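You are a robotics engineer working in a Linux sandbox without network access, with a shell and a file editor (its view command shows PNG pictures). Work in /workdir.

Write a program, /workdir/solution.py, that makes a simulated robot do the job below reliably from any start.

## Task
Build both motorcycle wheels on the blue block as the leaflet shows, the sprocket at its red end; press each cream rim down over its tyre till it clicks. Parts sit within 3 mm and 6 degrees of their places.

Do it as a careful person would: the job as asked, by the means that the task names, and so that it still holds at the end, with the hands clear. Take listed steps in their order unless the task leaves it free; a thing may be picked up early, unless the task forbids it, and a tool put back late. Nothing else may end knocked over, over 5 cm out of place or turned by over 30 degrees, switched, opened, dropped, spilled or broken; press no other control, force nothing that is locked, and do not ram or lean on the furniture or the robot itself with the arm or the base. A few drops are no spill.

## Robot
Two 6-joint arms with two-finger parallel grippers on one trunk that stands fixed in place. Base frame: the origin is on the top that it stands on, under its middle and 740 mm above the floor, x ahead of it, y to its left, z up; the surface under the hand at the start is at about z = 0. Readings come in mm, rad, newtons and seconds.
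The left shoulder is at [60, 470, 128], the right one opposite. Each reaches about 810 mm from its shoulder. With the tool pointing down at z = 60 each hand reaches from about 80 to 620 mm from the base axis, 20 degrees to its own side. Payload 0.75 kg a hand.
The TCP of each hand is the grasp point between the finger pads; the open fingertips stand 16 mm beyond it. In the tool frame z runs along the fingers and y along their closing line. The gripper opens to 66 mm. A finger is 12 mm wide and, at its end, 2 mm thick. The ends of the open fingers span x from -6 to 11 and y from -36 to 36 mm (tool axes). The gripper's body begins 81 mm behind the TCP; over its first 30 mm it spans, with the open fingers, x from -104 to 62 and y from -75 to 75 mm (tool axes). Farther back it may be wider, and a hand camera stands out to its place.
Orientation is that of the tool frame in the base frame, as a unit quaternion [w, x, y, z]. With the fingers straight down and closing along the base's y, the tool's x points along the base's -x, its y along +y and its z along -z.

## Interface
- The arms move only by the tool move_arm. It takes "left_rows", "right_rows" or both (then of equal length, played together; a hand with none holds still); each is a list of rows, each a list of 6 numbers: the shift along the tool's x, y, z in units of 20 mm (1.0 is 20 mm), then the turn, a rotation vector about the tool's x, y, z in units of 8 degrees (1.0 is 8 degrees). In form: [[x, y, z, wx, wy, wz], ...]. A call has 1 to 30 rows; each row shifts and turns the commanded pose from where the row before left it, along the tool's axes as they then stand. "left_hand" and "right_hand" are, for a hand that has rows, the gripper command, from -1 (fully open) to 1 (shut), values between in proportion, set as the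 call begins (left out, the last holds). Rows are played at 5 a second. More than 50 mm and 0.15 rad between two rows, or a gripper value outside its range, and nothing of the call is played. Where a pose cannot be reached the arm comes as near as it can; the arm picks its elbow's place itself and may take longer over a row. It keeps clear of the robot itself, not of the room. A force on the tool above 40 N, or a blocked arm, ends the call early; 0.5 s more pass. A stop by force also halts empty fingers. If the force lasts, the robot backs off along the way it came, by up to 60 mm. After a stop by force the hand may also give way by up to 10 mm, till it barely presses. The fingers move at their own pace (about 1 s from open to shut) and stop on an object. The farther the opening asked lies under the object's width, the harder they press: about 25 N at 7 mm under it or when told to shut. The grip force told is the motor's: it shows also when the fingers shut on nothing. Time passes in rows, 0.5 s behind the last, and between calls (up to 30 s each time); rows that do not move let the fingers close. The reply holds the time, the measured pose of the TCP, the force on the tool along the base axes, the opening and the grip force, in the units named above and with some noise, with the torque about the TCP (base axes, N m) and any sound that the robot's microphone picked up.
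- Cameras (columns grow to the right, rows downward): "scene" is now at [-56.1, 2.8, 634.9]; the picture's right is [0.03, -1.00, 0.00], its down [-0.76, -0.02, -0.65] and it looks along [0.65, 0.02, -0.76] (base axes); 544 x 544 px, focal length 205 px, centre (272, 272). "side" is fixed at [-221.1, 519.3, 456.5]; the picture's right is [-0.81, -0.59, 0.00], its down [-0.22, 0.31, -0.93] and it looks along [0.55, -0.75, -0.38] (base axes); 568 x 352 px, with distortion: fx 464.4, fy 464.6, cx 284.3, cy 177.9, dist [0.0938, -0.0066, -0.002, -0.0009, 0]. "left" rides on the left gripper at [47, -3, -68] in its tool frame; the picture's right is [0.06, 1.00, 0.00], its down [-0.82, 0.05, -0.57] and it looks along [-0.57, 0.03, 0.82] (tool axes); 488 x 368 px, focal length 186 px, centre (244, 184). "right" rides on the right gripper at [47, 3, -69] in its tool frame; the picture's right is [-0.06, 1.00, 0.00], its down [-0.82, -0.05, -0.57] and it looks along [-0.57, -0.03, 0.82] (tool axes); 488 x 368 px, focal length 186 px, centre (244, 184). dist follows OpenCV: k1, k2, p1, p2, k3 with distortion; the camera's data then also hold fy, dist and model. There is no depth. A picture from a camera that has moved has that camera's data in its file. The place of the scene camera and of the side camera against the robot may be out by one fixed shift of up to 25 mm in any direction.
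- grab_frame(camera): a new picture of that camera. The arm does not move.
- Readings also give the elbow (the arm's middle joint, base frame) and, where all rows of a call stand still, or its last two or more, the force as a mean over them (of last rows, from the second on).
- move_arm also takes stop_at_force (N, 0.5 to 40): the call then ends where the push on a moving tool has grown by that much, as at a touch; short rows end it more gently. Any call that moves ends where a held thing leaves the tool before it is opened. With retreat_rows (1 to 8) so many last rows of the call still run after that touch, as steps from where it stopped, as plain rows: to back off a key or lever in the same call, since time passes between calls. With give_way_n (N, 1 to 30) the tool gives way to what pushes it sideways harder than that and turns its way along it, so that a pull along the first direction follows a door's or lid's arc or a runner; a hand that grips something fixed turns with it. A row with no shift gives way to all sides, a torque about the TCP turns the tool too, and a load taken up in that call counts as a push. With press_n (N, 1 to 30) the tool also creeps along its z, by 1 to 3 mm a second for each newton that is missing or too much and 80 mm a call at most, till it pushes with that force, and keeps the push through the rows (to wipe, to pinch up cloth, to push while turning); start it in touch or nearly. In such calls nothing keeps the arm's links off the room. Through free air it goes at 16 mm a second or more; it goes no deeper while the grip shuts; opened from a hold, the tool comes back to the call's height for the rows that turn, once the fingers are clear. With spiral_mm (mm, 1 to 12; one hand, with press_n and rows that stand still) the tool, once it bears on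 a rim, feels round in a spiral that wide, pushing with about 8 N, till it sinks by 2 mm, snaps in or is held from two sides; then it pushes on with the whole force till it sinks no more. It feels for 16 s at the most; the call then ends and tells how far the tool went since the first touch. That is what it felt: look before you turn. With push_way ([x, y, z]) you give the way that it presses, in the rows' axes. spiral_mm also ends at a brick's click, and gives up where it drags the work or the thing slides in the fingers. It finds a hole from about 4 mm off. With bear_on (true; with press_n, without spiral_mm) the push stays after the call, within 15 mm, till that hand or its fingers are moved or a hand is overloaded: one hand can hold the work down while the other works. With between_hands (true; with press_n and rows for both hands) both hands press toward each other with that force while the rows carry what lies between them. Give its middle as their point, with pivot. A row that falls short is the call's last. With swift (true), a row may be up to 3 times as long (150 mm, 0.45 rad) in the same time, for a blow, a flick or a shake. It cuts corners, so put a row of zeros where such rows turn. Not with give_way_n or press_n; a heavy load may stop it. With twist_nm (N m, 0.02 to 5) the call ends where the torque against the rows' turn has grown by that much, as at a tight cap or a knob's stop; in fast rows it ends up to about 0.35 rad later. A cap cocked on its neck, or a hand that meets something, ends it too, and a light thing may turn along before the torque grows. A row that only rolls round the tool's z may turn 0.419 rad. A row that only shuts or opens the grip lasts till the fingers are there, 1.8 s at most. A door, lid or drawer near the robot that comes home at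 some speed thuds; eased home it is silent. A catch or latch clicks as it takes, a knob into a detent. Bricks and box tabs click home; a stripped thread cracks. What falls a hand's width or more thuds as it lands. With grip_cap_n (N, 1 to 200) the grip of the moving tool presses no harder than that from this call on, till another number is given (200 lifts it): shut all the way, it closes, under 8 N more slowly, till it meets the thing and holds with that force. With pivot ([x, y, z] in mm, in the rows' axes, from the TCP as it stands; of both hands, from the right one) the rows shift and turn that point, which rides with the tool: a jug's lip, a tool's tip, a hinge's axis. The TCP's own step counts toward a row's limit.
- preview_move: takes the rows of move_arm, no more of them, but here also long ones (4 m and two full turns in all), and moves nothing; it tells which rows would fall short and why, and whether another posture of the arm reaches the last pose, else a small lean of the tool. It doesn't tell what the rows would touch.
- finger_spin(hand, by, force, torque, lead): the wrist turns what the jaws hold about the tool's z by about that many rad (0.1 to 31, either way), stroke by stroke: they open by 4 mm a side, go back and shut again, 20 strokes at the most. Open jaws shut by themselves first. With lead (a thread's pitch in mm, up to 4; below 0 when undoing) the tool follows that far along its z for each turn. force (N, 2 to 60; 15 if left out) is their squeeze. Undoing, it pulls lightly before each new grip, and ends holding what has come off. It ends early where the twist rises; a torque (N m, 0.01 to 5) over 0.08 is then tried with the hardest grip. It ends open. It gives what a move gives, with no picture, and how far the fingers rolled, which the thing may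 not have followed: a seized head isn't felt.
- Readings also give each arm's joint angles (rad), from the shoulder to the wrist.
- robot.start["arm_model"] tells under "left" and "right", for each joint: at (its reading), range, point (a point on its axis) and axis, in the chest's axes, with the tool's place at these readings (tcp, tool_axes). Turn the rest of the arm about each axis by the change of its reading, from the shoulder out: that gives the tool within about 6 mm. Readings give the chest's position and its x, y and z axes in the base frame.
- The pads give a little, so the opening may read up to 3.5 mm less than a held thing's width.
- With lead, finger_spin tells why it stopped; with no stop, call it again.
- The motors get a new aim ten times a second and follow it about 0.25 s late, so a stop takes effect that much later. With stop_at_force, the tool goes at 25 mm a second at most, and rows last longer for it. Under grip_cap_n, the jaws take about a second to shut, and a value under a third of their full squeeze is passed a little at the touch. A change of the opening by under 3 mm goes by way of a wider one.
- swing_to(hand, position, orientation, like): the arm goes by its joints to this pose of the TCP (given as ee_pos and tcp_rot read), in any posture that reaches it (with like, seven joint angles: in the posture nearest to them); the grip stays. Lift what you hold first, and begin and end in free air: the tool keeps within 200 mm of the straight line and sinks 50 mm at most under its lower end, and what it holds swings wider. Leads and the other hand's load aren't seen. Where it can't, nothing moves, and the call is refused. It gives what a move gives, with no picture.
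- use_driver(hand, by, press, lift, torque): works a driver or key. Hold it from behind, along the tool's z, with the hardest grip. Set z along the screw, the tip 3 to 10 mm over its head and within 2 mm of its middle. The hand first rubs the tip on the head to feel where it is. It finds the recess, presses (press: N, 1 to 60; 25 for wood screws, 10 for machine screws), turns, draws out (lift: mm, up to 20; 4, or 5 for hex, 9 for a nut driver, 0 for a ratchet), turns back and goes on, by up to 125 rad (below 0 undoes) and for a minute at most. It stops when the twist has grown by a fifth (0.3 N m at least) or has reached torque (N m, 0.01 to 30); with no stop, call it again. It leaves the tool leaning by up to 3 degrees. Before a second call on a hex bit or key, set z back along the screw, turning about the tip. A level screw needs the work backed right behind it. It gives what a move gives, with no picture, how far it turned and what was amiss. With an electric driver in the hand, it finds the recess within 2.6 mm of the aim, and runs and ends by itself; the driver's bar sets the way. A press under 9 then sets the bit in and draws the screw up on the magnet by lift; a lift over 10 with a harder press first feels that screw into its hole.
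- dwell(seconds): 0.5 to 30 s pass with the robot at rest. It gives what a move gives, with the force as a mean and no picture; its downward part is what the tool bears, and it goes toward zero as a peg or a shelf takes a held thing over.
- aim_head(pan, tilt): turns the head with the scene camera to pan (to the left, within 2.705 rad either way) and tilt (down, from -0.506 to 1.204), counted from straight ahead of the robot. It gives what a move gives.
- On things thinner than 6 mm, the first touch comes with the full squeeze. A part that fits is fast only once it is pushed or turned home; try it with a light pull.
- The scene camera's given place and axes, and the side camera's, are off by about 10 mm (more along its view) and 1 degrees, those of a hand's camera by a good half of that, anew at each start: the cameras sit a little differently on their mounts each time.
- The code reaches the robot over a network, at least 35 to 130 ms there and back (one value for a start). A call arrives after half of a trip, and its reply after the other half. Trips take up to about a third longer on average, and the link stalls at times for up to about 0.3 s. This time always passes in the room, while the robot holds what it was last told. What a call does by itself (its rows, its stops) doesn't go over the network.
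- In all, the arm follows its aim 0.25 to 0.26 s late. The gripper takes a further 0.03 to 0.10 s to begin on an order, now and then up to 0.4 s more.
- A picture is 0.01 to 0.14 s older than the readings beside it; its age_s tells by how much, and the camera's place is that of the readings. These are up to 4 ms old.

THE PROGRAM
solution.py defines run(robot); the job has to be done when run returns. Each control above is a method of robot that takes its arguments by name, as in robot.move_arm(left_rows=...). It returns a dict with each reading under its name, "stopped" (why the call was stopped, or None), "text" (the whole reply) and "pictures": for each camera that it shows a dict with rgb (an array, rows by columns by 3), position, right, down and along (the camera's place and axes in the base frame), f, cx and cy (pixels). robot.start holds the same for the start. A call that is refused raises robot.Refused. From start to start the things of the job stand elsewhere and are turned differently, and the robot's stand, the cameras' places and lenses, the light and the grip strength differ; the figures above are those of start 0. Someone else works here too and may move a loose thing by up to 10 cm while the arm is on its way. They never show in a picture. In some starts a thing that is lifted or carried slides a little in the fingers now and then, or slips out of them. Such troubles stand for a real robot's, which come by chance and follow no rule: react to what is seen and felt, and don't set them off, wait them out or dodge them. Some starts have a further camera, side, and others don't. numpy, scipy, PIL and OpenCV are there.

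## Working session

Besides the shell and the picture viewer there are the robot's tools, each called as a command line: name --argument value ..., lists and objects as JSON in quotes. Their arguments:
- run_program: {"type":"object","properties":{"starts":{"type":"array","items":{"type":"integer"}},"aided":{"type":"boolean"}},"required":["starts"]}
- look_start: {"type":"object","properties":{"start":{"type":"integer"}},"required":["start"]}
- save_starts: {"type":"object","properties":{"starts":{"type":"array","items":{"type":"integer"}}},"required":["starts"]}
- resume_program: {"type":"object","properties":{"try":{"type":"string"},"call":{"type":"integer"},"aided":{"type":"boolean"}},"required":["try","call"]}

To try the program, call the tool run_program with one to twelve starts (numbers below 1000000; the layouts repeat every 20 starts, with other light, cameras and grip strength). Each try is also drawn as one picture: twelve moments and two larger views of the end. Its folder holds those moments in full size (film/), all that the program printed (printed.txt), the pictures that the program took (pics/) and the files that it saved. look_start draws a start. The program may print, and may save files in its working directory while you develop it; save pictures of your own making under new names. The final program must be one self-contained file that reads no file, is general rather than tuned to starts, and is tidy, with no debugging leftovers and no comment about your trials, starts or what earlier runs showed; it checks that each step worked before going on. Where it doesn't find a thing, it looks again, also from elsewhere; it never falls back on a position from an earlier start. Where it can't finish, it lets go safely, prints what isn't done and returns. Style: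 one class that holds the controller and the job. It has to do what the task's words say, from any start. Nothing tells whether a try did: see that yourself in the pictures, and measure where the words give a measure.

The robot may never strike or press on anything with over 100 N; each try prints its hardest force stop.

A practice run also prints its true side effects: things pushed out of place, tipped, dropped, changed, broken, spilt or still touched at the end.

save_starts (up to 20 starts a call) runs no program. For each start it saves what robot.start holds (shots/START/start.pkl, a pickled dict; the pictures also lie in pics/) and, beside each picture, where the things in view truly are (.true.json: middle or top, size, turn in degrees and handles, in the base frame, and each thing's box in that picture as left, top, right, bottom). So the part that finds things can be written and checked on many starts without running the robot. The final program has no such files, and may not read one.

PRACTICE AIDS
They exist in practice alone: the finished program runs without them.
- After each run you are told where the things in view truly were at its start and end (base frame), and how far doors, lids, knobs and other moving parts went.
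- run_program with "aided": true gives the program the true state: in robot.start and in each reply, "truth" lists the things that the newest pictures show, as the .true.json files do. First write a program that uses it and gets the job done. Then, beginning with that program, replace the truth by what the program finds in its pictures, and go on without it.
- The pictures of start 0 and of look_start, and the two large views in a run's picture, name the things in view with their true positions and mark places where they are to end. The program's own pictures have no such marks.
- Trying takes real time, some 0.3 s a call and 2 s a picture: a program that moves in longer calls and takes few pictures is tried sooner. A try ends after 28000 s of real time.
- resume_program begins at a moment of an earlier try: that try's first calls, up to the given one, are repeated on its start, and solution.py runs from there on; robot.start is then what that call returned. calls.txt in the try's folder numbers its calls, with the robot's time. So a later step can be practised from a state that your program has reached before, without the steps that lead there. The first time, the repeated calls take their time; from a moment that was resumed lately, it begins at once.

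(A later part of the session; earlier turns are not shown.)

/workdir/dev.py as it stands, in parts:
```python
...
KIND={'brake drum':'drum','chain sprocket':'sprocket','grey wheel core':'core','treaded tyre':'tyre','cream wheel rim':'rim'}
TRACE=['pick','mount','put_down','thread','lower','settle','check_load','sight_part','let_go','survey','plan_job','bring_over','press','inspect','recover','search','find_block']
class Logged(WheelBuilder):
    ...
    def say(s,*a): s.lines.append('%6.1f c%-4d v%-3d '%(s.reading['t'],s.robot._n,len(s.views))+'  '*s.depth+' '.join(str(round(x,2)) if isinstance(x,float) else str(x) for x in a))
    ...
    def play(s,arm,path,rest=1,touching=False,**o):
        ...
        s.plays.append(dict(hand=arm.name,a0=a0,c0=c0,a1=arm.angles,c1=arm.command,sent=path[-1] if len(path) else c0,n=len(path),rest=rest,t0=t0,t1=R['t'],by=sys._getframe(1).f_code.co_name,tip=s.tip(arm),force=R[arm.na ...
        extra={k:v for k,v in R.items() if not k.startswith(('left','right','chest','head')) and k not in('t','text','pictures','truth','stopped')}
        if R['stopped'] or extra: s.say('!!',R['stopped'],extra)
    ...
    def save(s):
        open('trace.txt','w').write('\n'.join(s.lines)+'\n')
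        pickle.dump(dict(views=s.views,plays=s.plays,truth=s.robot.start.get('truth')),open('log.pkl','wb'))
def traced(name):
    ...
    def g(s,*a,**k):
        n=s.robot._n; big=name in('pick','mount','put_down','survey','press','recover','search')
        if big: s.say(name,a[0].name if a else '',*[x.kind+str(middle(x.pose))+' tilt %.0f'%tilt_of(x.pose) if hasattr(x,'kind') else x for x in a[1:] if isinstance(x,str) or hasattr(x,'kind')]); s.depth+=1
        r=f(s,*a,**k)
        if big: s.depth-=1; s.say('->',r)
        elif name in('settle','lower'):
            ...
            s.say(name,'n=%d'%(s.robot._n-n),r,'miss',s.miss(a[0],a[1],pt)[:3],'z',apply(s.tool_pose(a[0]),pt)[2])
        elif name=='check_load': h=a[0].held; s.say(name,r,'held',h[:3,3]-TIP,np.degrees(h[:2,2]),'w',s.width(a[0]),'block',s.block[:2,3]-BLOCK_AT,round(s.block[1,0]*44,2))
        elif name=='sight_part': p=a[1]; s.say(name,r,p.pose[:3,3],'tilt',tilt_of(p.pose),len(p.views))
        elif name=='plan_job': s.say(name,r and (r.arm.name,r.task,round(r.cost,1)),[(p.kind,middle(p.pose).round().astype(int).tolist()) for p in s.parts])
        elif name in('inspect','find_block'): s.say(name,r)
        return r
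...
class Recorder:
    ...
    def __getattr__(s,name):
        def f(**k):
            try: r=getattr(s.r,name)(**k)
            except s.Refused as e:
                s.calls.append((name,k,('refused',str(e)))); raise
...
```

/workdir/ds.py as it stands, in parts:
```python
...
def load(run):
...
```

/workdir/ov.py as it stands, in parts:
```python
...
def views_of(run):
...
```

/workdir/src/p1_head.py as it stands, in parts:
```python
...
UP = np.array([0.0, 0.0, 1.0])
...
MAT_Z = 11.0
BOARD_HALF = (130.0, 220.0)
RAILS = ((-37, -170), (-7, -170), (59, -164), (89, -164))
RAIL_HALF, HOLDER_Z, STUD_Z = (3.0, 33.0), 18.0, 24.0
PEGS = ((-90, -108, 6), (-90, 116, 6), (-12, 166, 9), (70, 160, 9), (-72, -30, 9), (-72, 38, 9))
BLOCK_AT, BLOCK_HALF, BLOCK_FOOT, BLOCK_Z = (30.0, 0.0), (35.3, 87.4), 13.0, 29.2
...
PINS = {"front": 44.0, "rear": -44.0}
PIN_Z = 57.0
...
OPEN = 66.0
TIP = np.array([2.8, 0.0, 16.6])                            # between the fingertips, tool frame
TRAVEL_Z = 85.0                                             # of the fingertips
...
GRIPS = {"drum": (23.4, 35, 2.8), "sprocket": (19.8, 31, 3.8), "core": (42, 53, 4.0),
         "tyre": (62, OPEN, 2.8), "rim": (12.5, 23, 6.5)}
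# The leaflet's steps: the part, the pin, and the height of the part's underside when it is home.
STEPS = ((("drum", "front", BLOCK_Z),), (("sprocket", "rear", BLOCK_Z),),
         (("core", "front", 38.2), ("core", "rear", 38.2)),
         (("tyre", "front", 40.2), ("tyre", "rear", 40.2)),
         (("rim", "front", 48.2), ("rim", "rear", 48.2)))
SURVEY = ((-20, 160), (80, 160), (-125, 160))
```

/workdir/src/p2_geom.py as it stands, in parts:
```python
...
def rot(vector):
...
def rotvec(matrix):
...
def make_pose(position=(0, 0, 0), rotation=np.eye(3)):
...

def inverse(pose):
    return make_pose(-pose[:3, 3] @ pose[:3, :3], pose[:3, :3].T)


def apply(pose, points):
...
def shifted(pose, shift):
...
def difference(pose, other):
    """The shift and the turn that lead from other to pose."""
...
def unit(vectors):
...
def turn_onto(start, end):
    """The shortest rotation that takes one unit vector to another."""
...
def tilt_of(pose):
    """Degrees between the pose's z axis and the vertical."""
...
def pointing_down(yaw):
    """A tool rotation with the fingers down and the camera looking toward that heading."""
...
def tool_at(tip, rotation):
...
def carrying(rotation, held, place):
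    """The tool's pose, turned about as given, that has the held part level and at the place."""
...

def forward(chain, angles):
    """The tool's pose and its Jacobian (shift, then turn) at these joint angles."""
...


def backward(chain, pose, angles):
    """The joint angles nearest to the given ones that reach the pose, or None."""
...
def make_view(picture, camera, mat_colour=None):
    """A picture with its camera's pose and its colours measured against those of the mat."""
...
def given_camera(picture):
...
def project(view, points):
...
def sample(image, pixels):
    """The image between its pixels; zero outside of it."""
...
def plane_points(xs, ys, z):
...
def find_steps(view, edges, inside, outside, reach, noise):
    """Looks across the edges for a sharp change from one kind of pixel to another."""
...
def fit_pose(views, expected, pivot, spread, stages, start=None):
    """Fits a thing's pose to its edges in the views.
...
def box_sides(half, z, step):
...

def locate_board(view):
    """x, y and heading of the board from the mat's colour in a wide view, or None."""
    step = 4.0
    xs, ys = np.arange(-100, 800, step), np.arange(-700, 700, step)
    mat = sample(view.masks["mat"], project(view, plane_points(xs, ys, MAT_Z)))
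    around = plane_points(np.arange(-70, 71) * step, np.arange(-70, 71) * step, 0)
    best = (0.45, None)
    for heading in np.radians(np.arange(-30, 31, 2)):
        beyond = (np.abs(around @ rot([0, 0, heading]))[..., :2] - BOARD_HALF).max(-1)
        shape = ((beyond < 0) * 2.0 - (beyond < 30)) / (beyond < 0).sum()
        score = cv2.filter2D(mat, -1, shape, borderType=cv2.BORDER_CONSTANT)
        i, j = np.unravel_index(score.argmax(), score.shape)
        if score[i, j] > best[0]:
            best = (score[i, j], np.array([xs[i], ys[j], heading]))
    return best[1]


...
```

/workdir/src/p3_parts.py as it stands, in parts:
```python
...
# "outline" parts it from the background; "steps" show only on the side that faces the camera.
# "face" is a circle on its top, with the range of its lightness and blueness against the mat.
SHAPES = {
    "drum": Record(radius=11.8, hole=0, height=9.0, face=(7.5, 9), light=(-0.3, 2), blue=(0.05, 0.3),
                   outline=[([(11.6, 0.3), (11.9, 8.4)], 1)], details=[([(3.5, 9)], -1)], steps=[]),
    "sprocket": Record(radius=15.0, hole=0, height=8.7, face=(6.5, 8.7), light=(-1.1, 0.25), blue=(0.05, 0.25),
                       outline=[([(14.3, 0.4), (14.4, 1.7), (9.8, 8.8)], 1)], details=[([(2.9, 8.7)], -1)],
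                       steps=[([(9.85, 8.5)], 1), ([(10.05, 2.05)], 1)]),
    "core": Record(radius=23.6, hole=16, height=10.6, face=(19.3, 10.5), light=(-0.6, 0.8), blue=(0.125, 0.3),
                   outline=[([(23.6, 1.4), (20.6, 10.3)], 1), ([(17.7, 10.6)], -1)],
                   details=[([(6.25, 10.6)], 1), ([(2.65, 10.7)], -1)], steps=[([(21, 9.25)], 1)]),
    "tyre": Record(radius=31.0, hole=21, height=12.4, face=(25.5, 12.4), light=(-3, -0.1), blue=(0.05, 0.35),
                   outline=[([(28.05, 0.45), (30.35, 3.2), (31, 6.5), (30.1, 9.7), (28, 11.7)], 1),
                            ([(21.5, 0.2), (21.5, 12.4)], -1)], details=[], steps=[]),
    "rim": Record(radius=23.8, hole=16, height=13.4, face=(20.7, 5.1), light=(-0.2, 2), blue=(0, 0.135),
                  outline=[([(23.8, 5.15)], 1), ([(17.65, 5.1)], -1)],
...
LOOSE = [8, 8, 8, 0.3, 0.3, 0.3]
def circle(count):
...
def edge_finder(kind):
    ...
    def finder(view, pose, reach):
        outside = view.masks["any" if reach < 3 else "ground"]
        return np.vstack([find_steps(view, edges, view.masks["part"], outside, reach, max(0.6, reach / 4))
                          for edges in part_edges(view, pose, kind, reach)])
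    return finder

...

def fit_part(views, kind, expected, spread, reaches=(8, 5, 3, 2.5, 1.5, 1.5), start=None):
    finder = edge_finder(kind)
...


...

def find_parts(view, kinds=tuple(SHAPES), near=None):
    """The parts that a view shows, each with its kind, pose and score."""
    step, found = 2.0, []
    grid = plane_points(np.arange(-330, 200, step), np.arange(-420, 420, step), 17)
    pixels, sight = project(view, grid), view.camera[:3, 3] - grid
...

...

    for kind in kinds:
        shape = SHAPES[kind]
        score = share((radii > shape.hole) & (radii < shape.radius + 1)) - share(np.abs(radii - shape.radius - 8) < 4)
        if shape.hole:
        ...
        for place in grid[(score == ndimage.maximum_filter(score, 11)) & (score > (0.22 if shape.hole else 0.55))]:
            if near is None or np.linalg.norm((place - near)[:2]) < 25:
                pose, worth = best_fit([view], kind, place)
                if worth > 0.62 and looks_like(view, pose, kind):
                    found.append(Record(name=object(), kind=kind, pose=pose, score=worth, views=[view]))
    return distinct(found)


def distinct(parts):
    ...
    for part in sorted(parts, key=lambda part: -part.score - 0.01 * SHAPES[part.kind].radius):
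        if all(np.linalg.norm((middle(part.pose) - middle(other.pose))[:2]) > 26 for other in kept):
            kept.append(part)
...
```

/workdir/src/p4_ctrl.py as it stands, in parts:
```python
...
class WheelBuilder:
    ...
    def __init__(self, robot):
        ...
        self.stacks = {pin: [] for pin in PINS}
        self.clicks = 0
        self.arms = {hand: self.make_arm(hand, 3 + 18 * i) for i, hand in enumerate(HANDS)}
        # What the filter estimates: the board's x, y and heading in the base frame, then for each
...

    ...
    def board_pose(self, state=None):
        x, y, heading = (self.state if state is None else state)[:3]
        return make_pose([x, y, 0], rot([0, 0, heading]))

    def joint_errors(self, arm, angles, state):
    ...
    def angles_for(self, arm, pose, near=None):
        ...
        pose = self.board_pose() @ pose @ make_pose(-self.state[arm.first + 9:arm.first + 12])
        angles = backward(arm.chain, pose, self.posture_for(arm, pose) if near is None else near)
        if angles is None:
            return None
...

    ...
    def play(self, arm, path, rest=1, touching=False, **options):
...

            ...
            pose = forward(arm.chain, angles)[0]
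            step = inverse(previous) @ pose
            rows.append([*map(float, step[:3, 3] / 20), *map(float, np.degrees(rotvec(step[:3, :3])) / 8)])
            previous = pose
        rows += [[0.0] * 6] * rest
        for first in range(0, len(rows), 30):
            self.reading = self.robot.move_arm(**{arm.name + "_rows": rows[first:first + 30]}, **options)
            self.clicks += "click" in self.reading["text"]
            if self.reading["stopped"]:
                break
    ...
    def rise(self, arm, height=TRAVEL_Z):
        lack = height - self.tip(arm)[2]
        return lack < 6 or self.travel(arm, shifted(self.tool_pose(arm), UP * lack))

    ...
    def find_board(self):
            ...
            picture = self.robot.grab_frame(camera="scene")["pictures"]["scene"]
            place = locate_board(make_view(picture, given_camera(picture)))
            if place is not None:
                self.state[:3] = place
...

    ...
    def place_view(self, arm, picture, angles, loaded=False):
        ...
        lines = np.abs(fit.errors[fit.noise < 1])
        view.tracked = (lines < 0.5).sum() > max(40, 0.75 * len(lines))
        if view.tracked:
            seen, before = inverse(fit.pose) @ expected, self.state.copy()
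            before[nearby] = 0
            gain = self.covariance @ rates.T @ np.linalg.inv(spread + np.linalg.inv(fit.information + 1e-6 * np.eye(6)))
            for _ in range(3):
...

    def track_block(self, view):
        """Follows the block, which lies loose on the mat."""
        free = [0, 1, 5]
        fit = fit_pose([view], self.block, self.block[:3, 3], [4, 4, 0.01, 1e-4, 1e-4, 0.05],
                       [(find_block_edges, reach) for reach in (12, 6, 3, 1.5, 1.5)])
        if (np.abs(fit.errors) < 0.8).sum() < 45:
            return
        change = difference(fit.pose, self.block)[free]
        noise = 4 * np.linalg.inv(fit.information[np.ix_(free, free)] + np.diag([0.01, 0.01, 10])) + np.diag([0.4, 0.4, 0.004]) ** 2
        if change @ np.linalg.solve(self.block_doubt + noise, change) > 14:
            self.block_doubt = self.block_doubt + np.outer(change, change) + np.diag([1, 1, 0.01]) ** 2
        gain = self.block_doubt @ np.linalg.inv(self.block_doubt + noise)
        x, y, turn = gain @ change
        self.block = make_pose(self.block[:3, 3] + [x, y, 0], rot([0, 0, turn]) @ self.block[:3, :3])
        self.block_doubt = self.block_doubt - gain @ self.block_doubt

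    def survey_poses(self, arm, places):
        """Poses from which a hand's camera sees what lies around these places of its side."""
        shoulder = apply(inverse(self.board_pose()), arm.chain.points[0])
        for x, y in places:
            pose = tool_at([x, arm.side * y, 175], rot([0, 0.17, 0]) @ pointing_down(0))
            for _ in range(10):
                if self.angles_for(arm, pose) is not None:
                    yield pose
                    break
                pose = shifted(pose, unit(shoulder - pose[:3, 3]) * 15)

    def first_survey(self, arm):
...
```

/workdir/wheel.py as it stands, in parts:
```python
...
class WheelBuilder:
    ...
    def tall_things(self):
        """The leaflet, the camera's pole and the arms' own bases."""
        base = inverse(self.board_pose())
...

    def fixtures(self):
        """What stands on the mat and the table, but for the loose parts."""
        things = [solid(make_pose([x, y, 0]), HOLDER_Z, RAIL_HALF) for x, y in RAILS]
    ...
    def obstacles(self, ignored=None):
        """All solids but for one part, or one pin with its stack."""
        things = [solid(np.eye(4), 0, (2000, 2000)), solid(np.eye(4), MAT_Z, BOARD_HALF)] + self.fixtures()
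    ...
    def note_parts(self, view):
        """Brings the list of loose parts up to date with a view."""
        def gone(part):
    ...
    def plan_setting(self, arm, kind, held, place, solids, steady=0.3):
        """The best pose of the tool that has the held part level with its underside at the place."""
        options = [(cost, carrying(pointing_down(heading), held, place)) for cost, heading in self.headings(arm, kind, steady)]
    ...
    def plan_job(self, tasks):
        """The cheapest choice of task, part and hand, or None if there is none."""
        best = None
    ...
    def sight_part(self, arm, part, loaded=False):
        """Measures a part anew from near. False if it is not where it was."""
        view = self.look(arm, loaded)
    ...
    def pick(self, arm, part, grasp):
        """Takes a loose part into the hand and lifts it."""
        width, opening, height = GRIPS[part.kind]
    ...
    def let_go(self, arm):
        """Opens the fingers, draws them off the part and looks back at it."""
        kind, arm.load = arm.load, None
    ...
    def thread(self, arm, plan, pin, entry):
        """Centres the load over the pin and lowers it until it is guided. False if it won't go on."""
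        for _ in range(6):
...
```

View /workdir/v/a.png

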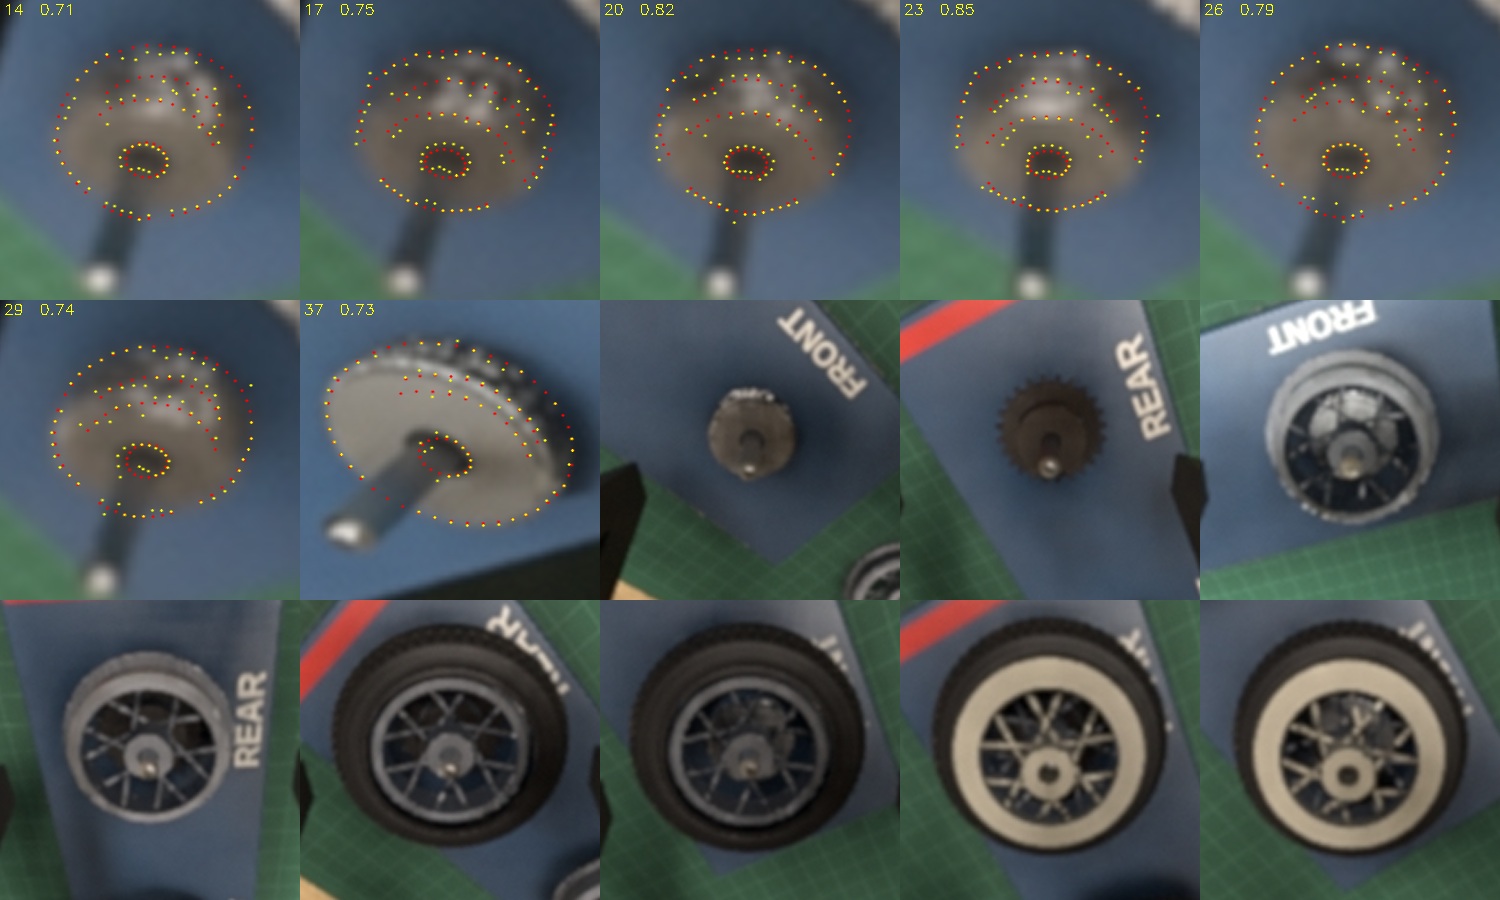

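```bash
cd /workdir; cp -r src src_v1; python3 - <<'E'
def sub(f,a,b,n=1):
    s=open(f).read(); assert s.count(a)>=1,(f,a); s=s.replace(a,b) if n==0 else s.replace(a,b,n); open(f,'w').write(s)
f='src/p1_head.py'
sub(f,'"rim": (12.5, 23, 6.5)}','"rim": (12.5, 23, 9.8)}')
sub(f,'''(("rim", "front", 48.2), ("rim", "rear", 48.2)))
SURVEY = ((-20, 160), (80, 160), (-125, 160))
''','''(("rim", "front", 49.2), ("rim", "rear", 49.2)))
# Where the left hand looks from, first and if that was not enough; the right one mirrors it.
SURVEY = ((-20, 160), (80, 160), (-125, 160))
WIDE_SURVEY = ((-70, 60), (40, 60), (110, 240), (90, 350), (0, 280), (-30, 380), (-110, 280), (-170, 120))
''')
f='src/p2_geom.py'
sub(f,'''def locate_board(view):
    """x, y and heading of the board from the mat's colour in a wide view, or None."""
    step = 4.0
    xs, ys = np.arange(-100, 800, step), np.arange(-700, 700, step)
    mat = sample(view.masks["mat"], project(view, plane_points(xs, ys, MAT_Z)))
    around = plane_points(np.arange(-70, 71) * step, np.arange(-70, 71) * step, 0)
    best = (0.45, None)
    for heading in np.radians(np.arange(-30, 31, 2)):
        beyond = (np.abs(around @ rot([0, 0, heading]))[..., :2] - BOARD_HALF).max(-1)
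        shape = ((beyond < 0) * 2.0 - (beyond < 30)) / (beyond < 0).sum()
        score = cv2.filter2D(mat, -1, shape, borderType=cv2.BORDER_CONSTANT)
        i, j = np.unravel_index(score.argmax(), score.shape)
        if score[i, j] > best[0]:
            best = (score[i, j], np.array([xs[i], ys[j], heading]))
    return best[1]
''','''def mat_fits(view, pose):
    """Whether the mat ends where it should; its grid alone would fit every 10 mm."""
    for points, _, outward in box_sides(BOARD_HALF, MAT_Z, 6):
        for colour, beyond in (("mat", 6), ("wood", -6)):
            pixels = project(view, apply(pose, points + outward * beyond))
            near = np.linalg.norm(points - view.camera[:3, 3], axis=1) < 2.2 * view.camera[2, 3]
            wrong = sample(view.masks[colour], pixels)[near & (sample(view.free, pixels) > 0.9)]
            if len(wrong) > 12 and wrong.mean() > 0.7:
                return False
    return True


def locate_box(view, colour, half, z, turns):
    """x, y and heading of a level rectangle of that colour, or None. It is tried at the turns (degrees)."""
    step = 4.0
    xs, ys, near = np.arange(-400, 800, step), np.arange(-700, 700, step), np.arange(-70, 71) * step
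    grid = plane_points(xs, ys, z)
    pixels = project(view, grid)
    seen = sample(view.free, pixels) * (unit(view.camera[:3, 3] - grid)[..., 2] > 0.3)
    evidence = seen * (sample(view.masks[colour], pixels) - 0.3)
    best = (0.2, None)
    for heading in np.radians(turns):
        beyond = (np.abs(plane_points(near, near, 0) @ rot([0, 0, heading]))[..., :2] - half).max(-1)
        shape = ((beyond < 0) * 2.0 - (beyond < half[0] / 4)) / (beyond < 0).sum()
        score = cv2.filter2D(evidence, -1, shape, borderType=cv2.BORDER_CONSTANT)
        i, j = np.unravel_index(score.argmax(), score.shape)
        if score[i, j] > best[0]:
            best = (score[i, j], np.array([xs[i], ys[j], heading]))
    return best[1]


def level_pose(x, y, heading):
    return make_pose([x, y, 0], rot([0, 0, heading]))
''')
s=open(f).read()
a='''def level_pose(x, y, heading):
    return make_pose([x, y, 0], rot([0, 0, heading]))
'''
s=s.replace('\n\n'+a,'').replace('def inverse(pose):',a+'\n\ndef inverse(pose):'); open(f,'w').write(s)
f='src/p3_parts.py'
sub(f,'# "face" is a circle on its top, with the range of its lightness and blueness against the mat.','# "face" is a circle on its top, with the range of its lightness and blueness against the mat.\n# "rough" is how far teeth or tread stand out of the outline.')
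sub(f,'Record(radius=11.8, hole=0,','Record(radius=11.8, rough=0, hole=0,')
sub(f,'Record(radius=15.0, hole=0,','Record(radius=15.0, rough=0.7, hole=0,')
sub(f,'Record(radius=23.6, hole=16,','Record(radius=23.6, rough=0, hole=16,')
sub(f,'Record(radius=31.0, hole=21,','Record(radius=31.0, rough=0, hole=21,')
sub(f,'Record(radius=23.8, hole=16,','Record(radius=23.8, rough=0, hole=16,')
sub(f,'''        outside = view.masks["any" if reach < 3 else "ground"]
        return np.vstack([find_steps(view, edges, view.masks["part"], outside, reach, max(0.6, reach / 4))
                          for edges in part_edges(view, pose, kind, reach)])
''','''        outside, found = view.masks["any" if reach < 3 else "ground"], []
        slack = max(0, SHAPES[kind].rough * view.focal / nearness(view, pose) - 0.5)
        for edges in part_edges(view, pose, kind, reach):
            found.append(find_steps(view, edges, view.masks["part"], outside, reach + slack, max(0.6, reach / 4) + slack))
            slack = 0
        return np.vstack(found)
''')
sub(f,'''def fit_part(''','''def aside(view, pose, place):
    """How far a place is from the line of sight to a part."""
    return np.linalg.norm(np.cross(unit(middle(pose) - view.camera[:3, 3]), place - middle(pose)))


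def fit_part(''')
s=open(f).read()
s=s.replace('def find_parts(view, kinds=tuple(SHAPES), near=None):','def find_parts(view):').replace('''    for kind in kinds:
        shape = SHAPES[kind]
''','''    for kind, shape in SHAPES.items():
''').replace('''            if near is None or np.linalg.norm((place - near)[:2]) < 25:
                pose, worth = best_fit([view], kind, place)
                if worth > 0.62 and looks_like(view, pose, kind):
                    found.append(Record(name=object(), kind=kind, pose=pose, score=worth, views=[view]))
''','''            pose, worth = best_fit([view], kind, place)
            if worth > 0.62 and looks_like(view, pose, kind):
                found.append(make_part(kind, pose, worth, view))
''').replace('def find_parts(view):','''def make_part(kind, pose, score, view):
    return Record(name=object(), kind=kind, pose=pose, score=score, views=[view], failures=[])


def find_parts(view):''').replace('np.arange(-330, 200, step), np.arange(-420, 420, step)','np.arange(-350, 230, step), np.arange(-460, 460, step)')
s=s.replace('''        if all(np.linalg.norm((middle(part.pose) - middle(other.pose))[:2]) > 26 for other in kept):''','''        if all(aside(part.views[0], part.pose, middle(other.pose)) > 20 for other in kept):''')
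s+='''

def joint_fit(views, kind, start):
    """The pose near the start that suits all the views, and its score."""
    pose = fit_part(views, kind, make_pose(middle(start) - UP * 6), LOOSE, (3, 2.5, 1.5, 1.5), start)
    return pose, score_of(views, pose, kind)


def with_view(part, view):
    return [old for old in part.views[-4:] if old.tracked and view.tracked] + [view]


def refine(part, view, seen):
    """Adds a view to what is known of a part; older views count only while they agree with it."""
    views, alone = with_view(part, view), score_of([view], seen, part.kind)
    pose, score = max((joint_fit(views, part.kind, start) for start in (seen, part.pose)), key=lambda fit: fit[1])
    if min(score, score_of([view], pose, part.kind)) > 0.75 * alone and aside(view, seen, middle(pose)) < nearness(view, seen) / 130:
        part.pose, part.views = pose, views
    elif aside(view, seen, middle(part.pose)) > 5 or nearness(view, seen) < max(150, 0.8 * nearness(views[0], seen)):
        part.pose, part.views = seen, [view]
    part.score = max(part.score, alone)


def is_gone(part, view):
    """Whether the view shows the part's place well, and the part is not there."""
    sight = view.camera[:3, 3] - part.pose[:3, 3]
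    return (np.linalg.norm(sight) < 280 and unit(sight)[2] > 0.7 and agreement(view, part.pose, part.kind)[1] > 0.9
            and best_fit([view], part.kind, middle(part.pose))[1] < 0.55)
'''
open(f,'w').write(s)

f='src/p4_ctrl.py'
sub(f,'''        self.clicks = 0
''','''        self.clicks, self.clicked = 0, set()
''')
sub(f,'''        x, y, heading = (self.state if state is None else state)[:3]
        return make_pose([x, y, 0], rot([0, 0, heading]))
''','''        return level_pose(*(self.state if state is None else state)[:3])
''')
sub(f,'''        angles = backward(arm.chain, pose, self.posture_for(arm, pose) if near is None else near)
''','''        if np.linalg.norm((pose[:3, 3] - pose[:3, 2] * 180 - arm.chain.points[0])[:2]) > 640:
            return None
        angles = backward(arm.chain, pose, self.posture_for(arm, pose) if near is None else near)
''')
sub(f,'''            step = inverse(previous) @ pose
            rows.append([*map(float, step[:3, 3] / 20), *map(float, np.degrees(rotvec(step[:3, :3])) / 8)])
            previous = pose
''','''            rows += rows_between(previous, pose)
            previous = pose
''')
sub(f,'''            self.clicks += "click" in self.reading["text"]
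''','''            self.clicks += any(sound in str(self.reading.get("heard")) for sound in ("snap", "click"))
''')
sub(f,'return lack < 6 or','return lack < 4 or')
sub(f,'''            place = locate_board(make_view(picture, given_camera(picture)))
''','''            place = locate_box(make_view(picture, given_camera(picture)), "mat", BOARD_HALF, MAT_Z, range(-30, 31, 2))
''')
sub(f,'''        view.tracked = (lines < 0.5).sum() > max(40, 0.75 * len(lines))
''','''        view.tracked = (lines < 0.5).sum() > max(40, 0.75 * len(lines)) and mat_fits(view, fit.pose)
''')
sub(f,'''        if view.tracked:
            self.track_block(view)
        return view
''','''        view.shows_block = view.tracked and self.track_block(view)
        return view
''')
s=open(f).read()
i=s.index('    def track_block'); j=s.index('    def survey_poses')
s=s[:i]+'''    def track_block(self, view):
        """Follows the block, which lies loose on the mat. False if the view doesn't show it well."""
        def fit_from(pose):
            fit = fit_pose([view], pose, pose[:3, 3], [4, 4, 0.01, 1e-4, 1e-4, 0.05],
                           [(find_block_edges, reach) for reach in (12, 6, 3, 1.5, 1.5)])
            pixels = project(view, apply(fit.pose, plane_points(np.linspace(-31, 31, 9), np.linspace(-83, 83, 21), BLOCK_Z)))
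            bare = sample(view.masks["mat"] * view.free, pixels).sum() / max(sample(view.free, pixels).sum(), 1)
            return fit if (np.abs(fit.errors) < 0.8).sum() >= 45 and bare < 0.04 else None

        free, fit = [0, 1, 5], fit_from(self.block)
        if fit is None:
            heading = np.degrees(rotvec(self.block[:3, :3])[2])
            place = locate_box(view, "block", BLOCK_HALF, BLOCK_Z - 4, heading + np.arange(-60, 61, 5))
            fit = None if place is None else fit_from(level_pose(*place))
        if fit is None:
            return False
        change = difference(fit.pose, self.block)[free]
        noise = 4 * np.linalg.inv(fit.information[np.ix_(free, free)] + np.diag([0.01, 0.01, 10])) + np.diag([0.4, 0.4, 0.004]) ** 2
        if change @ np.linalg.solve(self.block_doubt + noise, change) > 14:
            self.block_doubt = self.block_doubt + 9 * np.outer(change, change) + np.diag([1, 1, 0.01]) ** 2
        gain = self.block_doubt @ np.linalg.inv(self.block_doubt + noise)
        x, y, turn = gain @ change
        self.block = make_pose(self.block[:3, 3] + [x, y, 0], rot([0, 0, turn]) @ self.block[:3, :3])
        self.block_doubt = self.block_doubt - gain @ self.block_doubt
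        return True

'''+s[j:]
s=s.replace('''                if self.angles_for(arm, pose) is not None:
                    yield pose''','''                if self.angles_for(arm, pose) is not None:
                    if room(pose, OPEN, self.tall_things()) > 0:
                        yield pose''')
open(f,'w').write(s)
f='src/p2_geom.py'
sub(f,'''def forward(chain''','''def rows_between(pose, other):
    """The rows of move_arm that lead from one pose of the tool to the other."""
    step = inverse(pose) @ other
    shift, turn = step[:3, 3], rotvec(step[:3, :3])
    count = int(max(np.linalg.norm(shift) / 48, np.linalg.norm(turn) / 0.14)) + 1
    return [(np.r_[shift @ rot(turn * i / count) / 20, np.degrees(turn) / 8] / count).tolist() for i in range(count)]


def forward(chain''')
E
cat > src/p5_job.py <<'E'

    # ------------------------------------------------------------------ what lies where

    def pin(self, name, height=0.0):
        return apply(self.block, [0, PINS[name], height])

    def tall_things(self):
        """The leaflet, the camera's pole and the arms' own bases."""
        base = inverse(self.board_pose())
        return [solid(make_pose([150, 0, 0], rot([0, -1.1, 0])), 0, (400, 400)),
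                solid(base @ make_pose([25, 0, 0], rot([0, -0.17, 0])), 700, radius=42)] + [
                solid(base @ make_pose(arm.chain.points[0] * [1, 1, 0]), 200, radius=66) for arm in self.arms.values()]

    def fixtures(self):
        """What stands on the mat and the table, but for the loose parts."""
        things = [solid(make_pose([x, y, 0]), HOLDER_Z, RAIL_HALF) for x, y in RAILS]
        for x, y, radius in PEGS:
            things += [solid(make_pose([x, y, 0]), HOLDER_Z, radius=radius), solid(make_pose([x, y, 0]), STUD_Z, radius=2.5)]
        return things + [solid(self.block, BLOCK_Z, np.add(BLOCK_HALF, 0.7))] + self.tall_things()

    def obstacles(self, ignored=None):
        """All solids but for one part, or one pin with its stack."""
        things = [solid(np.eye(4), 0, (2000, 2000)), solid(np.eye(4), MAT_Z, BOARD_HALF)] + self.fixtures()
        for pin, stack in self.stacks.items():
            if pin != ignored:
                things.append(solid(make_pose(self.pin(pin)), PIN_Z, radius=2.5))
                things += [solid(make_pose(self.pin(pin, height)), SHAPES[kind].height, radius=SHAPES[kind].radius)
                           for kind, height in stack]
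        return things + [part_solid(part) for part in self.parts if part is not ignored]

    def note_parts(self, view):
        """Brings the list of loose parts up to date with a view."""
        def outdone(part, found):
            views = with_view(part, view)
            return is_gone(part, view) or joint_fit(views, found.kind, found.pose)[1] > joint_fit(views, part.kind, part.pose)[1]

        mounted = [self.pin(pin, height + 6) for pin, stack in self.stacks.items() for _, height in stack]
        confirmed = []
        for found in find_parts(view):
            if any(aside(view, found.pose, place) < 18 for place in mounted):
                continue
            known = [part for part in self.parts if aside(view, found.pose, middle(part.pose)) < 20]
            same = [part for part in known if part.kind == found.kind]
            if same:
                refine(same[0], view, found.pose)
                confirmed.append(same[0])
            elif all(outdone(part, found) for part in known):
                self.parts = [part for part in self.parts if part not in known] + [found]
                confirmed.append(found)
        self.parts = [part for part in self.parts if part in confirmed or not is_gone(part, view)]

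    # ------------------------------------------------------------------ planning

    def best_pose(self, arm, options, openings, solids):
        """Of the options (each with a cost and a pose of the tool), the best that has room and is in reach."""
        for option in options:
            option.cost += 0.25 * self.posture_for(arm, self.board_pose() @ option.pose)[5] ** 2
        best = None
        for option in sorted(options, key=lambda option: option.cost):
            if best and option.cost >= best.cost:
                break
            angles = self.angles_for(arm, shifted(option.pose, UP * max(0, TRAVEL_Z + 3 - apply(option.pose, TIP)[2])))
            spare = 0 if angles is None else min(room(option.pose, opening, solids) for opening in openings)
            if spare > 0 and self.angles_for(arm, option.pose) is not None:
                option.cost += 0.5 * max(0, 3 - spare) ** 2 + 2 * max(0, 1 - angles[2])
                best = option if best is None or option.cost < best.cost else best
        return best

    def headings(self, arm, steady):
        """Headings for the tool, each with a cost for turning away from the present one."""
        now = np.arctan2(*-self.tool_pose(arm)[1::-1, 0])
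        return [(steady * abs(turn), now + turn) for turn in np.radians(np.arange(-180, 180, 10))]

    def plan_grasp(self, arm, part, steady=0.0):
        """The best grip on a loose part; grips like those that have failed on it count as worse."""
        width, opening, height = GRIPS[part.kind]
        upright, solids = turn_onto(UP, part.pose[:3, 2]), self.obstacles(part)
        sunk = max(0, ground_at(part.pose[:3, 3]) - part.pose[2, 3]) if tilt_of(part.pose) < 4 else 0
        for thing in solids:
            thing.top -= sunk
        for leans, price in (((0,), 0), ((0.2, -0.2), 2), ((0.4, -0.4), 4)):
            options = []
            for cost, heading in self.headings(arm, steady):
                for lean in leans:
                    rotation = upright @ pointing_down(heading) @ rot([0, lean, 0])
                    tried = sum(2 + 3 * (rotation[:, 1] @ failed[:3, 1]) ** 4 for failed in part.failures)
                    for higher in (0, 1.5) if part.kind != "rim" else (0,):
                        up = height + higher + 3 * abs(lean)
                        options.append(Record(cost=price + cost + tried + higher, height=up,
                                              pose=tool_at(apply(part.pose, UP * up), rotation)))
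            grasp = self.best_pose(arm, options, (width, opening), solids)
            if grasp:
                return grasp
        return None

    def plan_setting(self, arm, kind, held, place, solids, steady=0.3):
        """The best pose of the tool that has the held part level with its underside at the place."""
        options = [Record(cost=cost, place=place, pose=carrying(pointing_down(heading), held, place))
                   for cost, heading in self.headings(arm, steady)]
        return self.best_pose(arm, options, GRIPS[kind][:2], solids)

    def plan_rest(self, arm, takers):
        """A free, flat place to put the load down where these hands can all take it."""
        radius, things = SHAPES[arm.load].radius, self.fixtures() + [part_solid(part) for part in self.parts]
        shoulders = apply(inverse(self.board_pose()), [other.chain.points[0] for other in (arm, *takers)])
        places = []
        for place in plane_points(np.arange(-230, 111, 10.0), np.arange(-200, 201, 10.0), 0).reshape(-1, 3):
            place[2], beyond = ground_at(place), (np.abs(place[:2]) - BOARD_HALF).max()
            free = gaps(place + UP * 2 + circle(16) * (radius + 6), things).min()
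            if free > 0.5 and gaps(place + UP * 2, things) > radius - 2 and not 4 - radius < beyond < radius + 8:
                reach = np.linalg.norm((shoulders - place)[:, :2], axis=1).max()
                places.append((max(reach, 520) - 3 * min(free, 6) + 10 * (beyond > 0), place))
        for _, place in sorted(places, key=lambda option: option[0])[:40]:
            plan = self.plan_setting(arm, arm.load, arm.held, place, self.obstacles())
            if plan and all(self.plan_grasp(other, make_part(arm.load, make_pose(place), 1, None)) for other in takers):
                return plan
        return None

    def plan_job(self, tasks):
        """The cheapest choice of task, part and hand, or None if there is none."""
        best = None
        for part in self.parts:
            for arm in self.arms.values():
                grasp = self.plan_grasp(arm, part) if part.kind == tasks[0][0] else None
                for kind, pin, height in tasks if grasp else ():
                    held = inverse(grasp.pose) @ part.pose
                    setting = self.plan_setting(arm, kind, held, self.pin(pin, height), self.obstacles(pin), 0)
                    cost = grasp.cost + (setting.cost if setting else 8) + 5 * (1 - part.score) + 0.5 * arm.parked
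                    if best is None or cost < best.cost:
                        best = Record(cost=cost, arm=arm, part=part, task=(kind, pin, height), grasp=grasp)
        return best

    def search(self, tasks):
        """Looks about, ever more widely, until it has a plan for one of the tasks."""
        doubtful = [middle(part.pose) for part in self.parts if part.kind == tasks[0][0]]
        for places in (None, SURVEY, WIDE_SURVEY):
            for arm in sorted(self.arms.values(), key=lambda arm: arm.parked):
                nearby = [(x + ahead, y * arm.side) for x, y, _ in doubtful for ahead in (0, 60) if y * arm.side > -60]
                for pose in self.survey_poses(arm, places or nearby, 175 if places else 100):
                    self.take_over(arm)
                    if self.go_over(arm, pose):
                        self.note_parts(self.look(arm))
                        plan = self.plan_job(tasks)
                        if plan:
                            return plan
        return None

    # ------------------------------------------------------------------ picking up

    def drawn_back(self, pose, distance):
        """The pose drawn back along the fingers by that far, and farther if they need it to open."""
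        solids = self.obstacles()
        while distance < 90 and room(pose @ make_pose(-UP * distance), OPEN, solids) < 0:
            distance += 3
        return pose @ make_pose(-UP * distance)

    def sight_part(self, arm, part):
        """Measures a part anew from near. False if it is not where it was."""
        view = self.look(arm)
        pose = fit_part([view], part.kind, part.pose, [2, 2, 2, 0.05, 0.05, 0.05], (5, 3, 2.5, 1.5, 1.5))
        if score_of([view], pose, part.kind) < 0.7:
            pose = max([pose, best_fit([view], part.kind, middle(part.pose))[0]],
                       key=lambda pose: -1 if pose is None else score_of([view], pose, part.kind))
        if score_of([view], pose, part.kind) < 0.5 or aside(view, pose, middle(part.pose)) > 8:
            return False
        refine(part, view, pose)
        return True

    def approach(self, arm, part, grasp):
        """Brings the open fingers just over a part, looking on the way. Gives the grip, or None."""
        for _ in range(3):
            hover = self.drawn_back(grasp.pose, 45)
            if not (self.go_over(arm, hover) and self.travel(arm, hover)):
                return None
            self.note_parts(self.look(arm))
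            grasp = self.plan_grasp(arm, part, 1.0) if part in self.parts else None
            if grasp is None:
                return None
            if np.abs(self.miss(arm, self.drawn_back(grasp.pose, 45)) / np.repeat([15, 0.4], 3)).max() < 1:
                near = self.drawn_back(grasp.pose, SHAPES[part.kind].height - grasp.height + 9)
                return self.plan_grasp(arm, part, 6.0) if self.travel(arm, near, 15) and self.sight_part(arm, part) else None
        return None

    def pick(self, arm, part, grasp):
        """Takes a loose part into the hand and lifts it."""
        self.take_over(arm)
        grasp = self.approach(arm, part, grasp)
        if grasp is None:
            return False
        self.set_opening(arm, GRIPS[part.kind][1], 3)
        above = SHAPES[part.kind].height - grasp.height + 5
        if not self.settle(arm, grasp.pose @ make_pose(-UP * above), 0.7):
            return False
        if not (all(self.nudge(arm, grasp.pose @ make_pose(-UP * above * share)) for share in (0.6, 0.3))
                and self.sight_part(arm, part)
                and self.settle(arm, tool_at(apply(part.pose, UP * grasp.height), grasp.pose[:3, :3]), 0.8, height=0.7)):
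            return False
        self.set_opening(arm, 0, 7)
        part.views = []
        if not -4 < self.width(arm) - GRIPS[part.kind][0] < 4:
            return False
        view = self.look(arm, True)
        pose = fit_part([view], part.kind, part.pose, [1.5, 1.5, 0.2, 0.02, 0.02, 0.02], (4, 2.5, 1.5, 1.5))
        arm.load, arm.held = part.kind, inverse(view.tool) @ pose
        self.parts.remove(part)
        return self.travel(arm, shifted(self.tool_pose(arm), UP * 12), 3) and self.rise(arm) and self.holds(arm)

    def holds(self, arm):
        return arm.load is not None and -5 < self.width(arm) - GRIPS[arm.load][0] < 4

    def check_load(self, arm):
        """Measures how the part lies in the fingers. Gives the view, or None if it is not as it should be."""
        if not self.holds(arm):
            return None
        view = self.look(arm)
        expected = view.tool @ arm.held
        pose = fit_part([view], arm.load, expected, [1.5, 1.5, 0.3, 0.03, 0.03, 0.03], (4, 2.5, 1.5, 1.5))
        if score_of([view], pose, arm.load) < 0.85:
            starts = [view.tool @ make_pose(TIP, rot([0, turn, 0])) @ make_pose(-TIP) @ arm.held for turn in (0, -0.25, 0.25)]
            slid = max((fit_part([view], arm.load, expected, [3, 3, 3, 0.15, 0.15, 0.15], start=start) for start in starts),
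                       key=lambda pose: score_of([view], pose, arm.load))
            if score_of([view], slid, arm.load) > score_of([view], pose, arm.load) + 0.08:
                pose = slid
        if score_of([view], pose, arm.load) < 0.45:
            return None
        arm.held = inverse(view.tool) @ pose
        return view

    # ------------------------------------------------------------------ putting down

    def load_height(self, arm):
        return (self.tool_pose(arm) @ arm.held)[2, 3]

    def let_go(self, arm):
        """Opens the fingers, draws them off the part and looks back at it."""
        self.set_opening(arm, GRIPS[arm.load][1] if arm.load else min(OPEN, self.width(arm) + 11))
        arm.load = None
        self.travel(arm, self.tool_pose(arm) @ make_pose(-UP * 14), 3)
        self.rise(arm, max(self.tip(arm)[2] + 16, 70))
        self.set_opening(arm, OPEN, 4)
        return self.look(arm)

    def put_down(self, arm):
        """Sets the load on a free place, to be gripped anew by either hand if that can be."""
        plan = self.plan_rest(arm, self.arms.values()) or self.plan_rest(arm, ())
        if not (plan and self.go_over(arm, plan.pose)):
            return False
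        self.check_load(arm)
        pose = carrying(plan.pose[:3, :3], arm.held, plan.place)
        if not (self.holds(arm) and self.travel(arm, shifted(pose, UP * 7), 10)):
            return False
        self.lower(arm, shifted(pose, -UP), arm.held[:3, 3], 2.0)
        self.note_parts(self.let_go(arm))
        return True

    def bring_over(self, arm, pin, height):
        """Carries the load to just over the pin. Gives the tool's rotation there, or None."""
        for attempt in range(4):
            plan = self.plan_setting(arm, arm.load, arm.held, self.pin(pin, height), self.obstacles(pin), 3 if attempt else 0.3)
            if plan is None:
                return None
            pose = shifted(plan.pose, UP * (PIN_Z + 8 - height))
            if attempt and np.abs(self.miss(arm, pose)[[0, 1, 3, 4]] / [8, 8, 0.15, 0.15]).max() < 1:
                return plan.pose[:3, :3] if self.travel(arm, pose, 10) else None
            view = self.check_load(arm) if self.go_over(arm, pose) else None
            if view is None:
                return None
            if not (view.shows_block or self.find_block(arm)):
                return None
        return None

    def find_block(self, arm):
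        """Looks for the block from higher up."""
        return any(self.go_over(arm, pose) and self.look(arm).shows_block
                   for pose in self.survey_poses(arm, ((90, 20), (110, 100), (20, 60))))

    def thread(self, arm, rotation, pin, entry):
        """Centres the load over the pin and lowers it until it is guided. False if it won't go on."""
        def at(height):
            return carrying(rotation, arm.held, self.pin(pin, height) + offset)

        for offset in (np.zeros(3), np.zeros(3), *(circle(6)[[0, 3, 1, 4, 2, 5]] * 1.5) @ rotation.T * [1, 1, 0]):
            if not (self.settle(arm, at(entry + 2.5), 0.7, arm.held[:3, 3]) and self.check_load(arm)
                    and self.settle(arm, at(entry + 2), 0.45, arm.held[:3, 3])):
                return False
            if self.lower(arm, at(entry - 4), arm.held[:3, 3], 4.0) < 1.5:
                return self.holds(arm)
            self.block_doubt += np.diag([0.5, 0.5, 0.005]) ** 2
            if not (self.holds(arm) and self.travel(arm, shifted(self.tool_pose(arm), UP * 6), 3)):
                return False
        return False

    def push_home(self, arm, height):
        """Slides the load down to its seat. False if it sticks."""
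        if self.load_height(arm) > height + 6:
            self.travel(arm, shifted(self.tool_pose(arm), UP * (height + 3.5 - self.load_height(arm))), 3)
        seat = shifted(self.tool_pose(arm), UP * (height - self.load_height(arm)))
        self.block_doubt += np.diag([0.3, 0.3, 0.003]) ** 2
        return any(self.holds(arm) and self.lower(arm, shifted(seat, -UP), arm.held[:3, 3], force) < 2.8 for force in (3, 8))

    def press(self, arm, point, clicks):
        """Bears down ever harder on the rim under the fingers until it has clicked."""
        pose = self.tool_pose(arm)
        for force in (4, 7, 10, 14, 18, 22, 26):
            if self.clicks > clicks or not self.nudge(arm, pose, point, force):
                break
        self.nudge(arm, self.tool_pose(arm), point, 0)
        return self.clicks > clicks

    def is_seated(self, view, kind, pin, height):
        """Whether the view shows the part level and centred in its place on the pin."""
        seat = make_pose(self.pin(pin, height))
        pose = fit_part([view], kind, seat, [2, 2, 0.3, 0.1, 0.1, 0.1], (4, 2.5, 1.5, 1.5))
        return np.linalg.norm(pose[:3, 3] - seat[:3, 3]) < 2.5 and tilt_of(pose) < 5 and score_of([view], pose, kind) > 0.55

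    def mount(self, arm, pin, height):
        """Puts the load on the pin and lets it go there. False if it does not sit there in the end."""
        kind, clicks = arm.load, self.clicks
        entry = self.stacks[pin][-1][1] + SHAPES["core"].height if kind == "tyre" else PIN_Z
        rotation = self.bring_over(arm, pin, height)
        home = rotation is not None and self.thread(arm, rotation, pin, entry) and self.push_home(arm, height)
        if home and kind == "rim":
            self.press(arm, arm.held[:3, 3], clicks)
        if self.holds(arm) and not home and self.clicks == clicks:
            return False
        view = self.let_go(arm)
        if not self.is_seated(view, kind, pin, height):
            view = self.look_at_pin(arm, pin)
            if not (view and self.is_seated(view, kind, pin, height)):
                return False
        self.stacks[pin].append((kind, height))
        if kind == "rim" and self.clicks > clicks:
            self.clicked.add(pin)
        return True

    def over_pin(self, arm, pin, height, opening):
        """The best pose that has the empty fingers over the pin at that height, or None."""
        options = [Record(cost=cost, pose=tool_at(self.pin(pin, height), pointing_down(heading)))
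                   for cost, heading in self.headings(arm, 0.3)]
        plan = self.best_pose(arm, options, (opening,), self.obstacles(pin))
        return plan and plan.pose

    def look_at_pin(self, arm, pin):
        pose = self.over_pin(arm, pin, TRAVEL_Z, OPEN)
        return self.look(arm) if pose is not None and self.go_over(arm, pose) else None

    def click_rim(self, pin):
        """Presses with shut fingers on the hub of a rim that lies on its wheel but has not clicked."""
        top = self.stacks[pin][-1][1] + SHAPES["rim"].height
        for arm in sorted(self.arms.values(), key=lambda arm: arm.parked) * 2:
            if pin in self.clicked or self.over_pin(arm, pin, top, 0) is None:
                continue
            self.take_over(arm)
            self.look_at_pin(arm, pin)
            self.set_opening(arm, 0)
            pose, clicks = self.over_pin(arm, pin, top, 0), self.clicks
            if self.travel(arm, shifted(pose, UP * 8), 10) and self.settle(arm, shifted(pose, UP * 5), 0.8):
                self.lower(arm, shifted(pose, -UP * 2), TIP, 4.0)
                if self.press(arm, TIP, clicks):
                    self.clicked.add(pin)
            self.rise(arm)
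            self.set_opening(arm, OPEN)

    # ------------------------------------------------------------------ the job

    def get_ready(self):
        """Finds the board, calibrates both arms on it and notes the parts."""
        for arm in self.arms.values():
            self.park(arm)
        if not self.find_board():
            return False
        for arm in self.arms.values():
            self.take_over(arm)
            views = self.first_survey(arm)
            if sum(view.tracked for view in views) < 2:
                return False
            for view in views:
                self.note_parts(view)
        return True

    def recover(self, arm):
        """Empties the hand after a setback, and looks at what lies around it."""
        for _ in range(3):
            if self.holds(arm) and self.rise(arm) and self.put_down(arm):
                return
        if self.holds(arm):
            self.lower(arm, shifted(self.tool_pose(arm), -UP * self.load_height(arm)), arm.held[:3, 3], 2.0)
        if self.width(arm) < OPEN - 2 or self.tip(arm)[2] < 65:
            self.note_parts(self.let_go(arm))
        if self.rise(arm, 150):
            self.note_parts(self.look(arm))

    def do_step(self, tasks):
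        """Does one step of the leaflet."""
        tasks = list(tasks)
        for _ in range(ATTEMPTS):
            plan = self.plan_job(tasks) or self.search(tasks)
            if plan is None:
                return False
            if not self.pick(plan.arm, plan.part, plan.grasp):
                plan.part.failures.append(plan.grasp.pose)
            elif self.mount(plan.arm, *plan.task[1:]):
                tasks.remove(plan.task)
                if plan.part.kind == "rim":
                    self.click_rim(plan.task[1])
                if not tasks:
                    return True
                continue
            self.recover(plan.arm)
        return False

    def build(self):
        """Does the job, clears the hands away and tells what is left undone."""
        if any(self.get_ready() for _ in range(3)):
            for tasks in STEPS:
                if not self.do_step(tasks):
                    break
        else:
            print("The board was not found.")
        for arm in self.arms.values():
            self.park(arm)
        undone = [f"the {kind} is not on the {pin} pin" for tasks in STEPS for kind, pin, height in tasks
                  if (kind, height) not in self.stacks[pin]]
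        undone += [f"the {pin} rim has not clicked" for pin in PINS if pin not in self.clicked]
        print("Not done: " + "; ".join(undone) + "." if undone else "Both wheels are built and have clicked.")


def run(robot):
    WheelBuilder(robot).build()
E
python3 - <<'E'
def sub(f,a,b):
    s=open(f).read(); assert a in s,(f,a); open(f,'w').write(s.replace(a,b))
sub('/workdir/src/p4_ctrl.py','def survey_poses(self, arm, places):','def survey_poses(self, arm, places, height=175):')
sub('/workdir/src/p4_ctrl.py','[x, arm.side * y, 175]','[x, arm.side * y, height]')
sub('/workdir/src/p1_head.py','# Where the left hand','ATTEMPTS = 12  # for one step\n# Where the left hand')
f='/workdir/dev.py'
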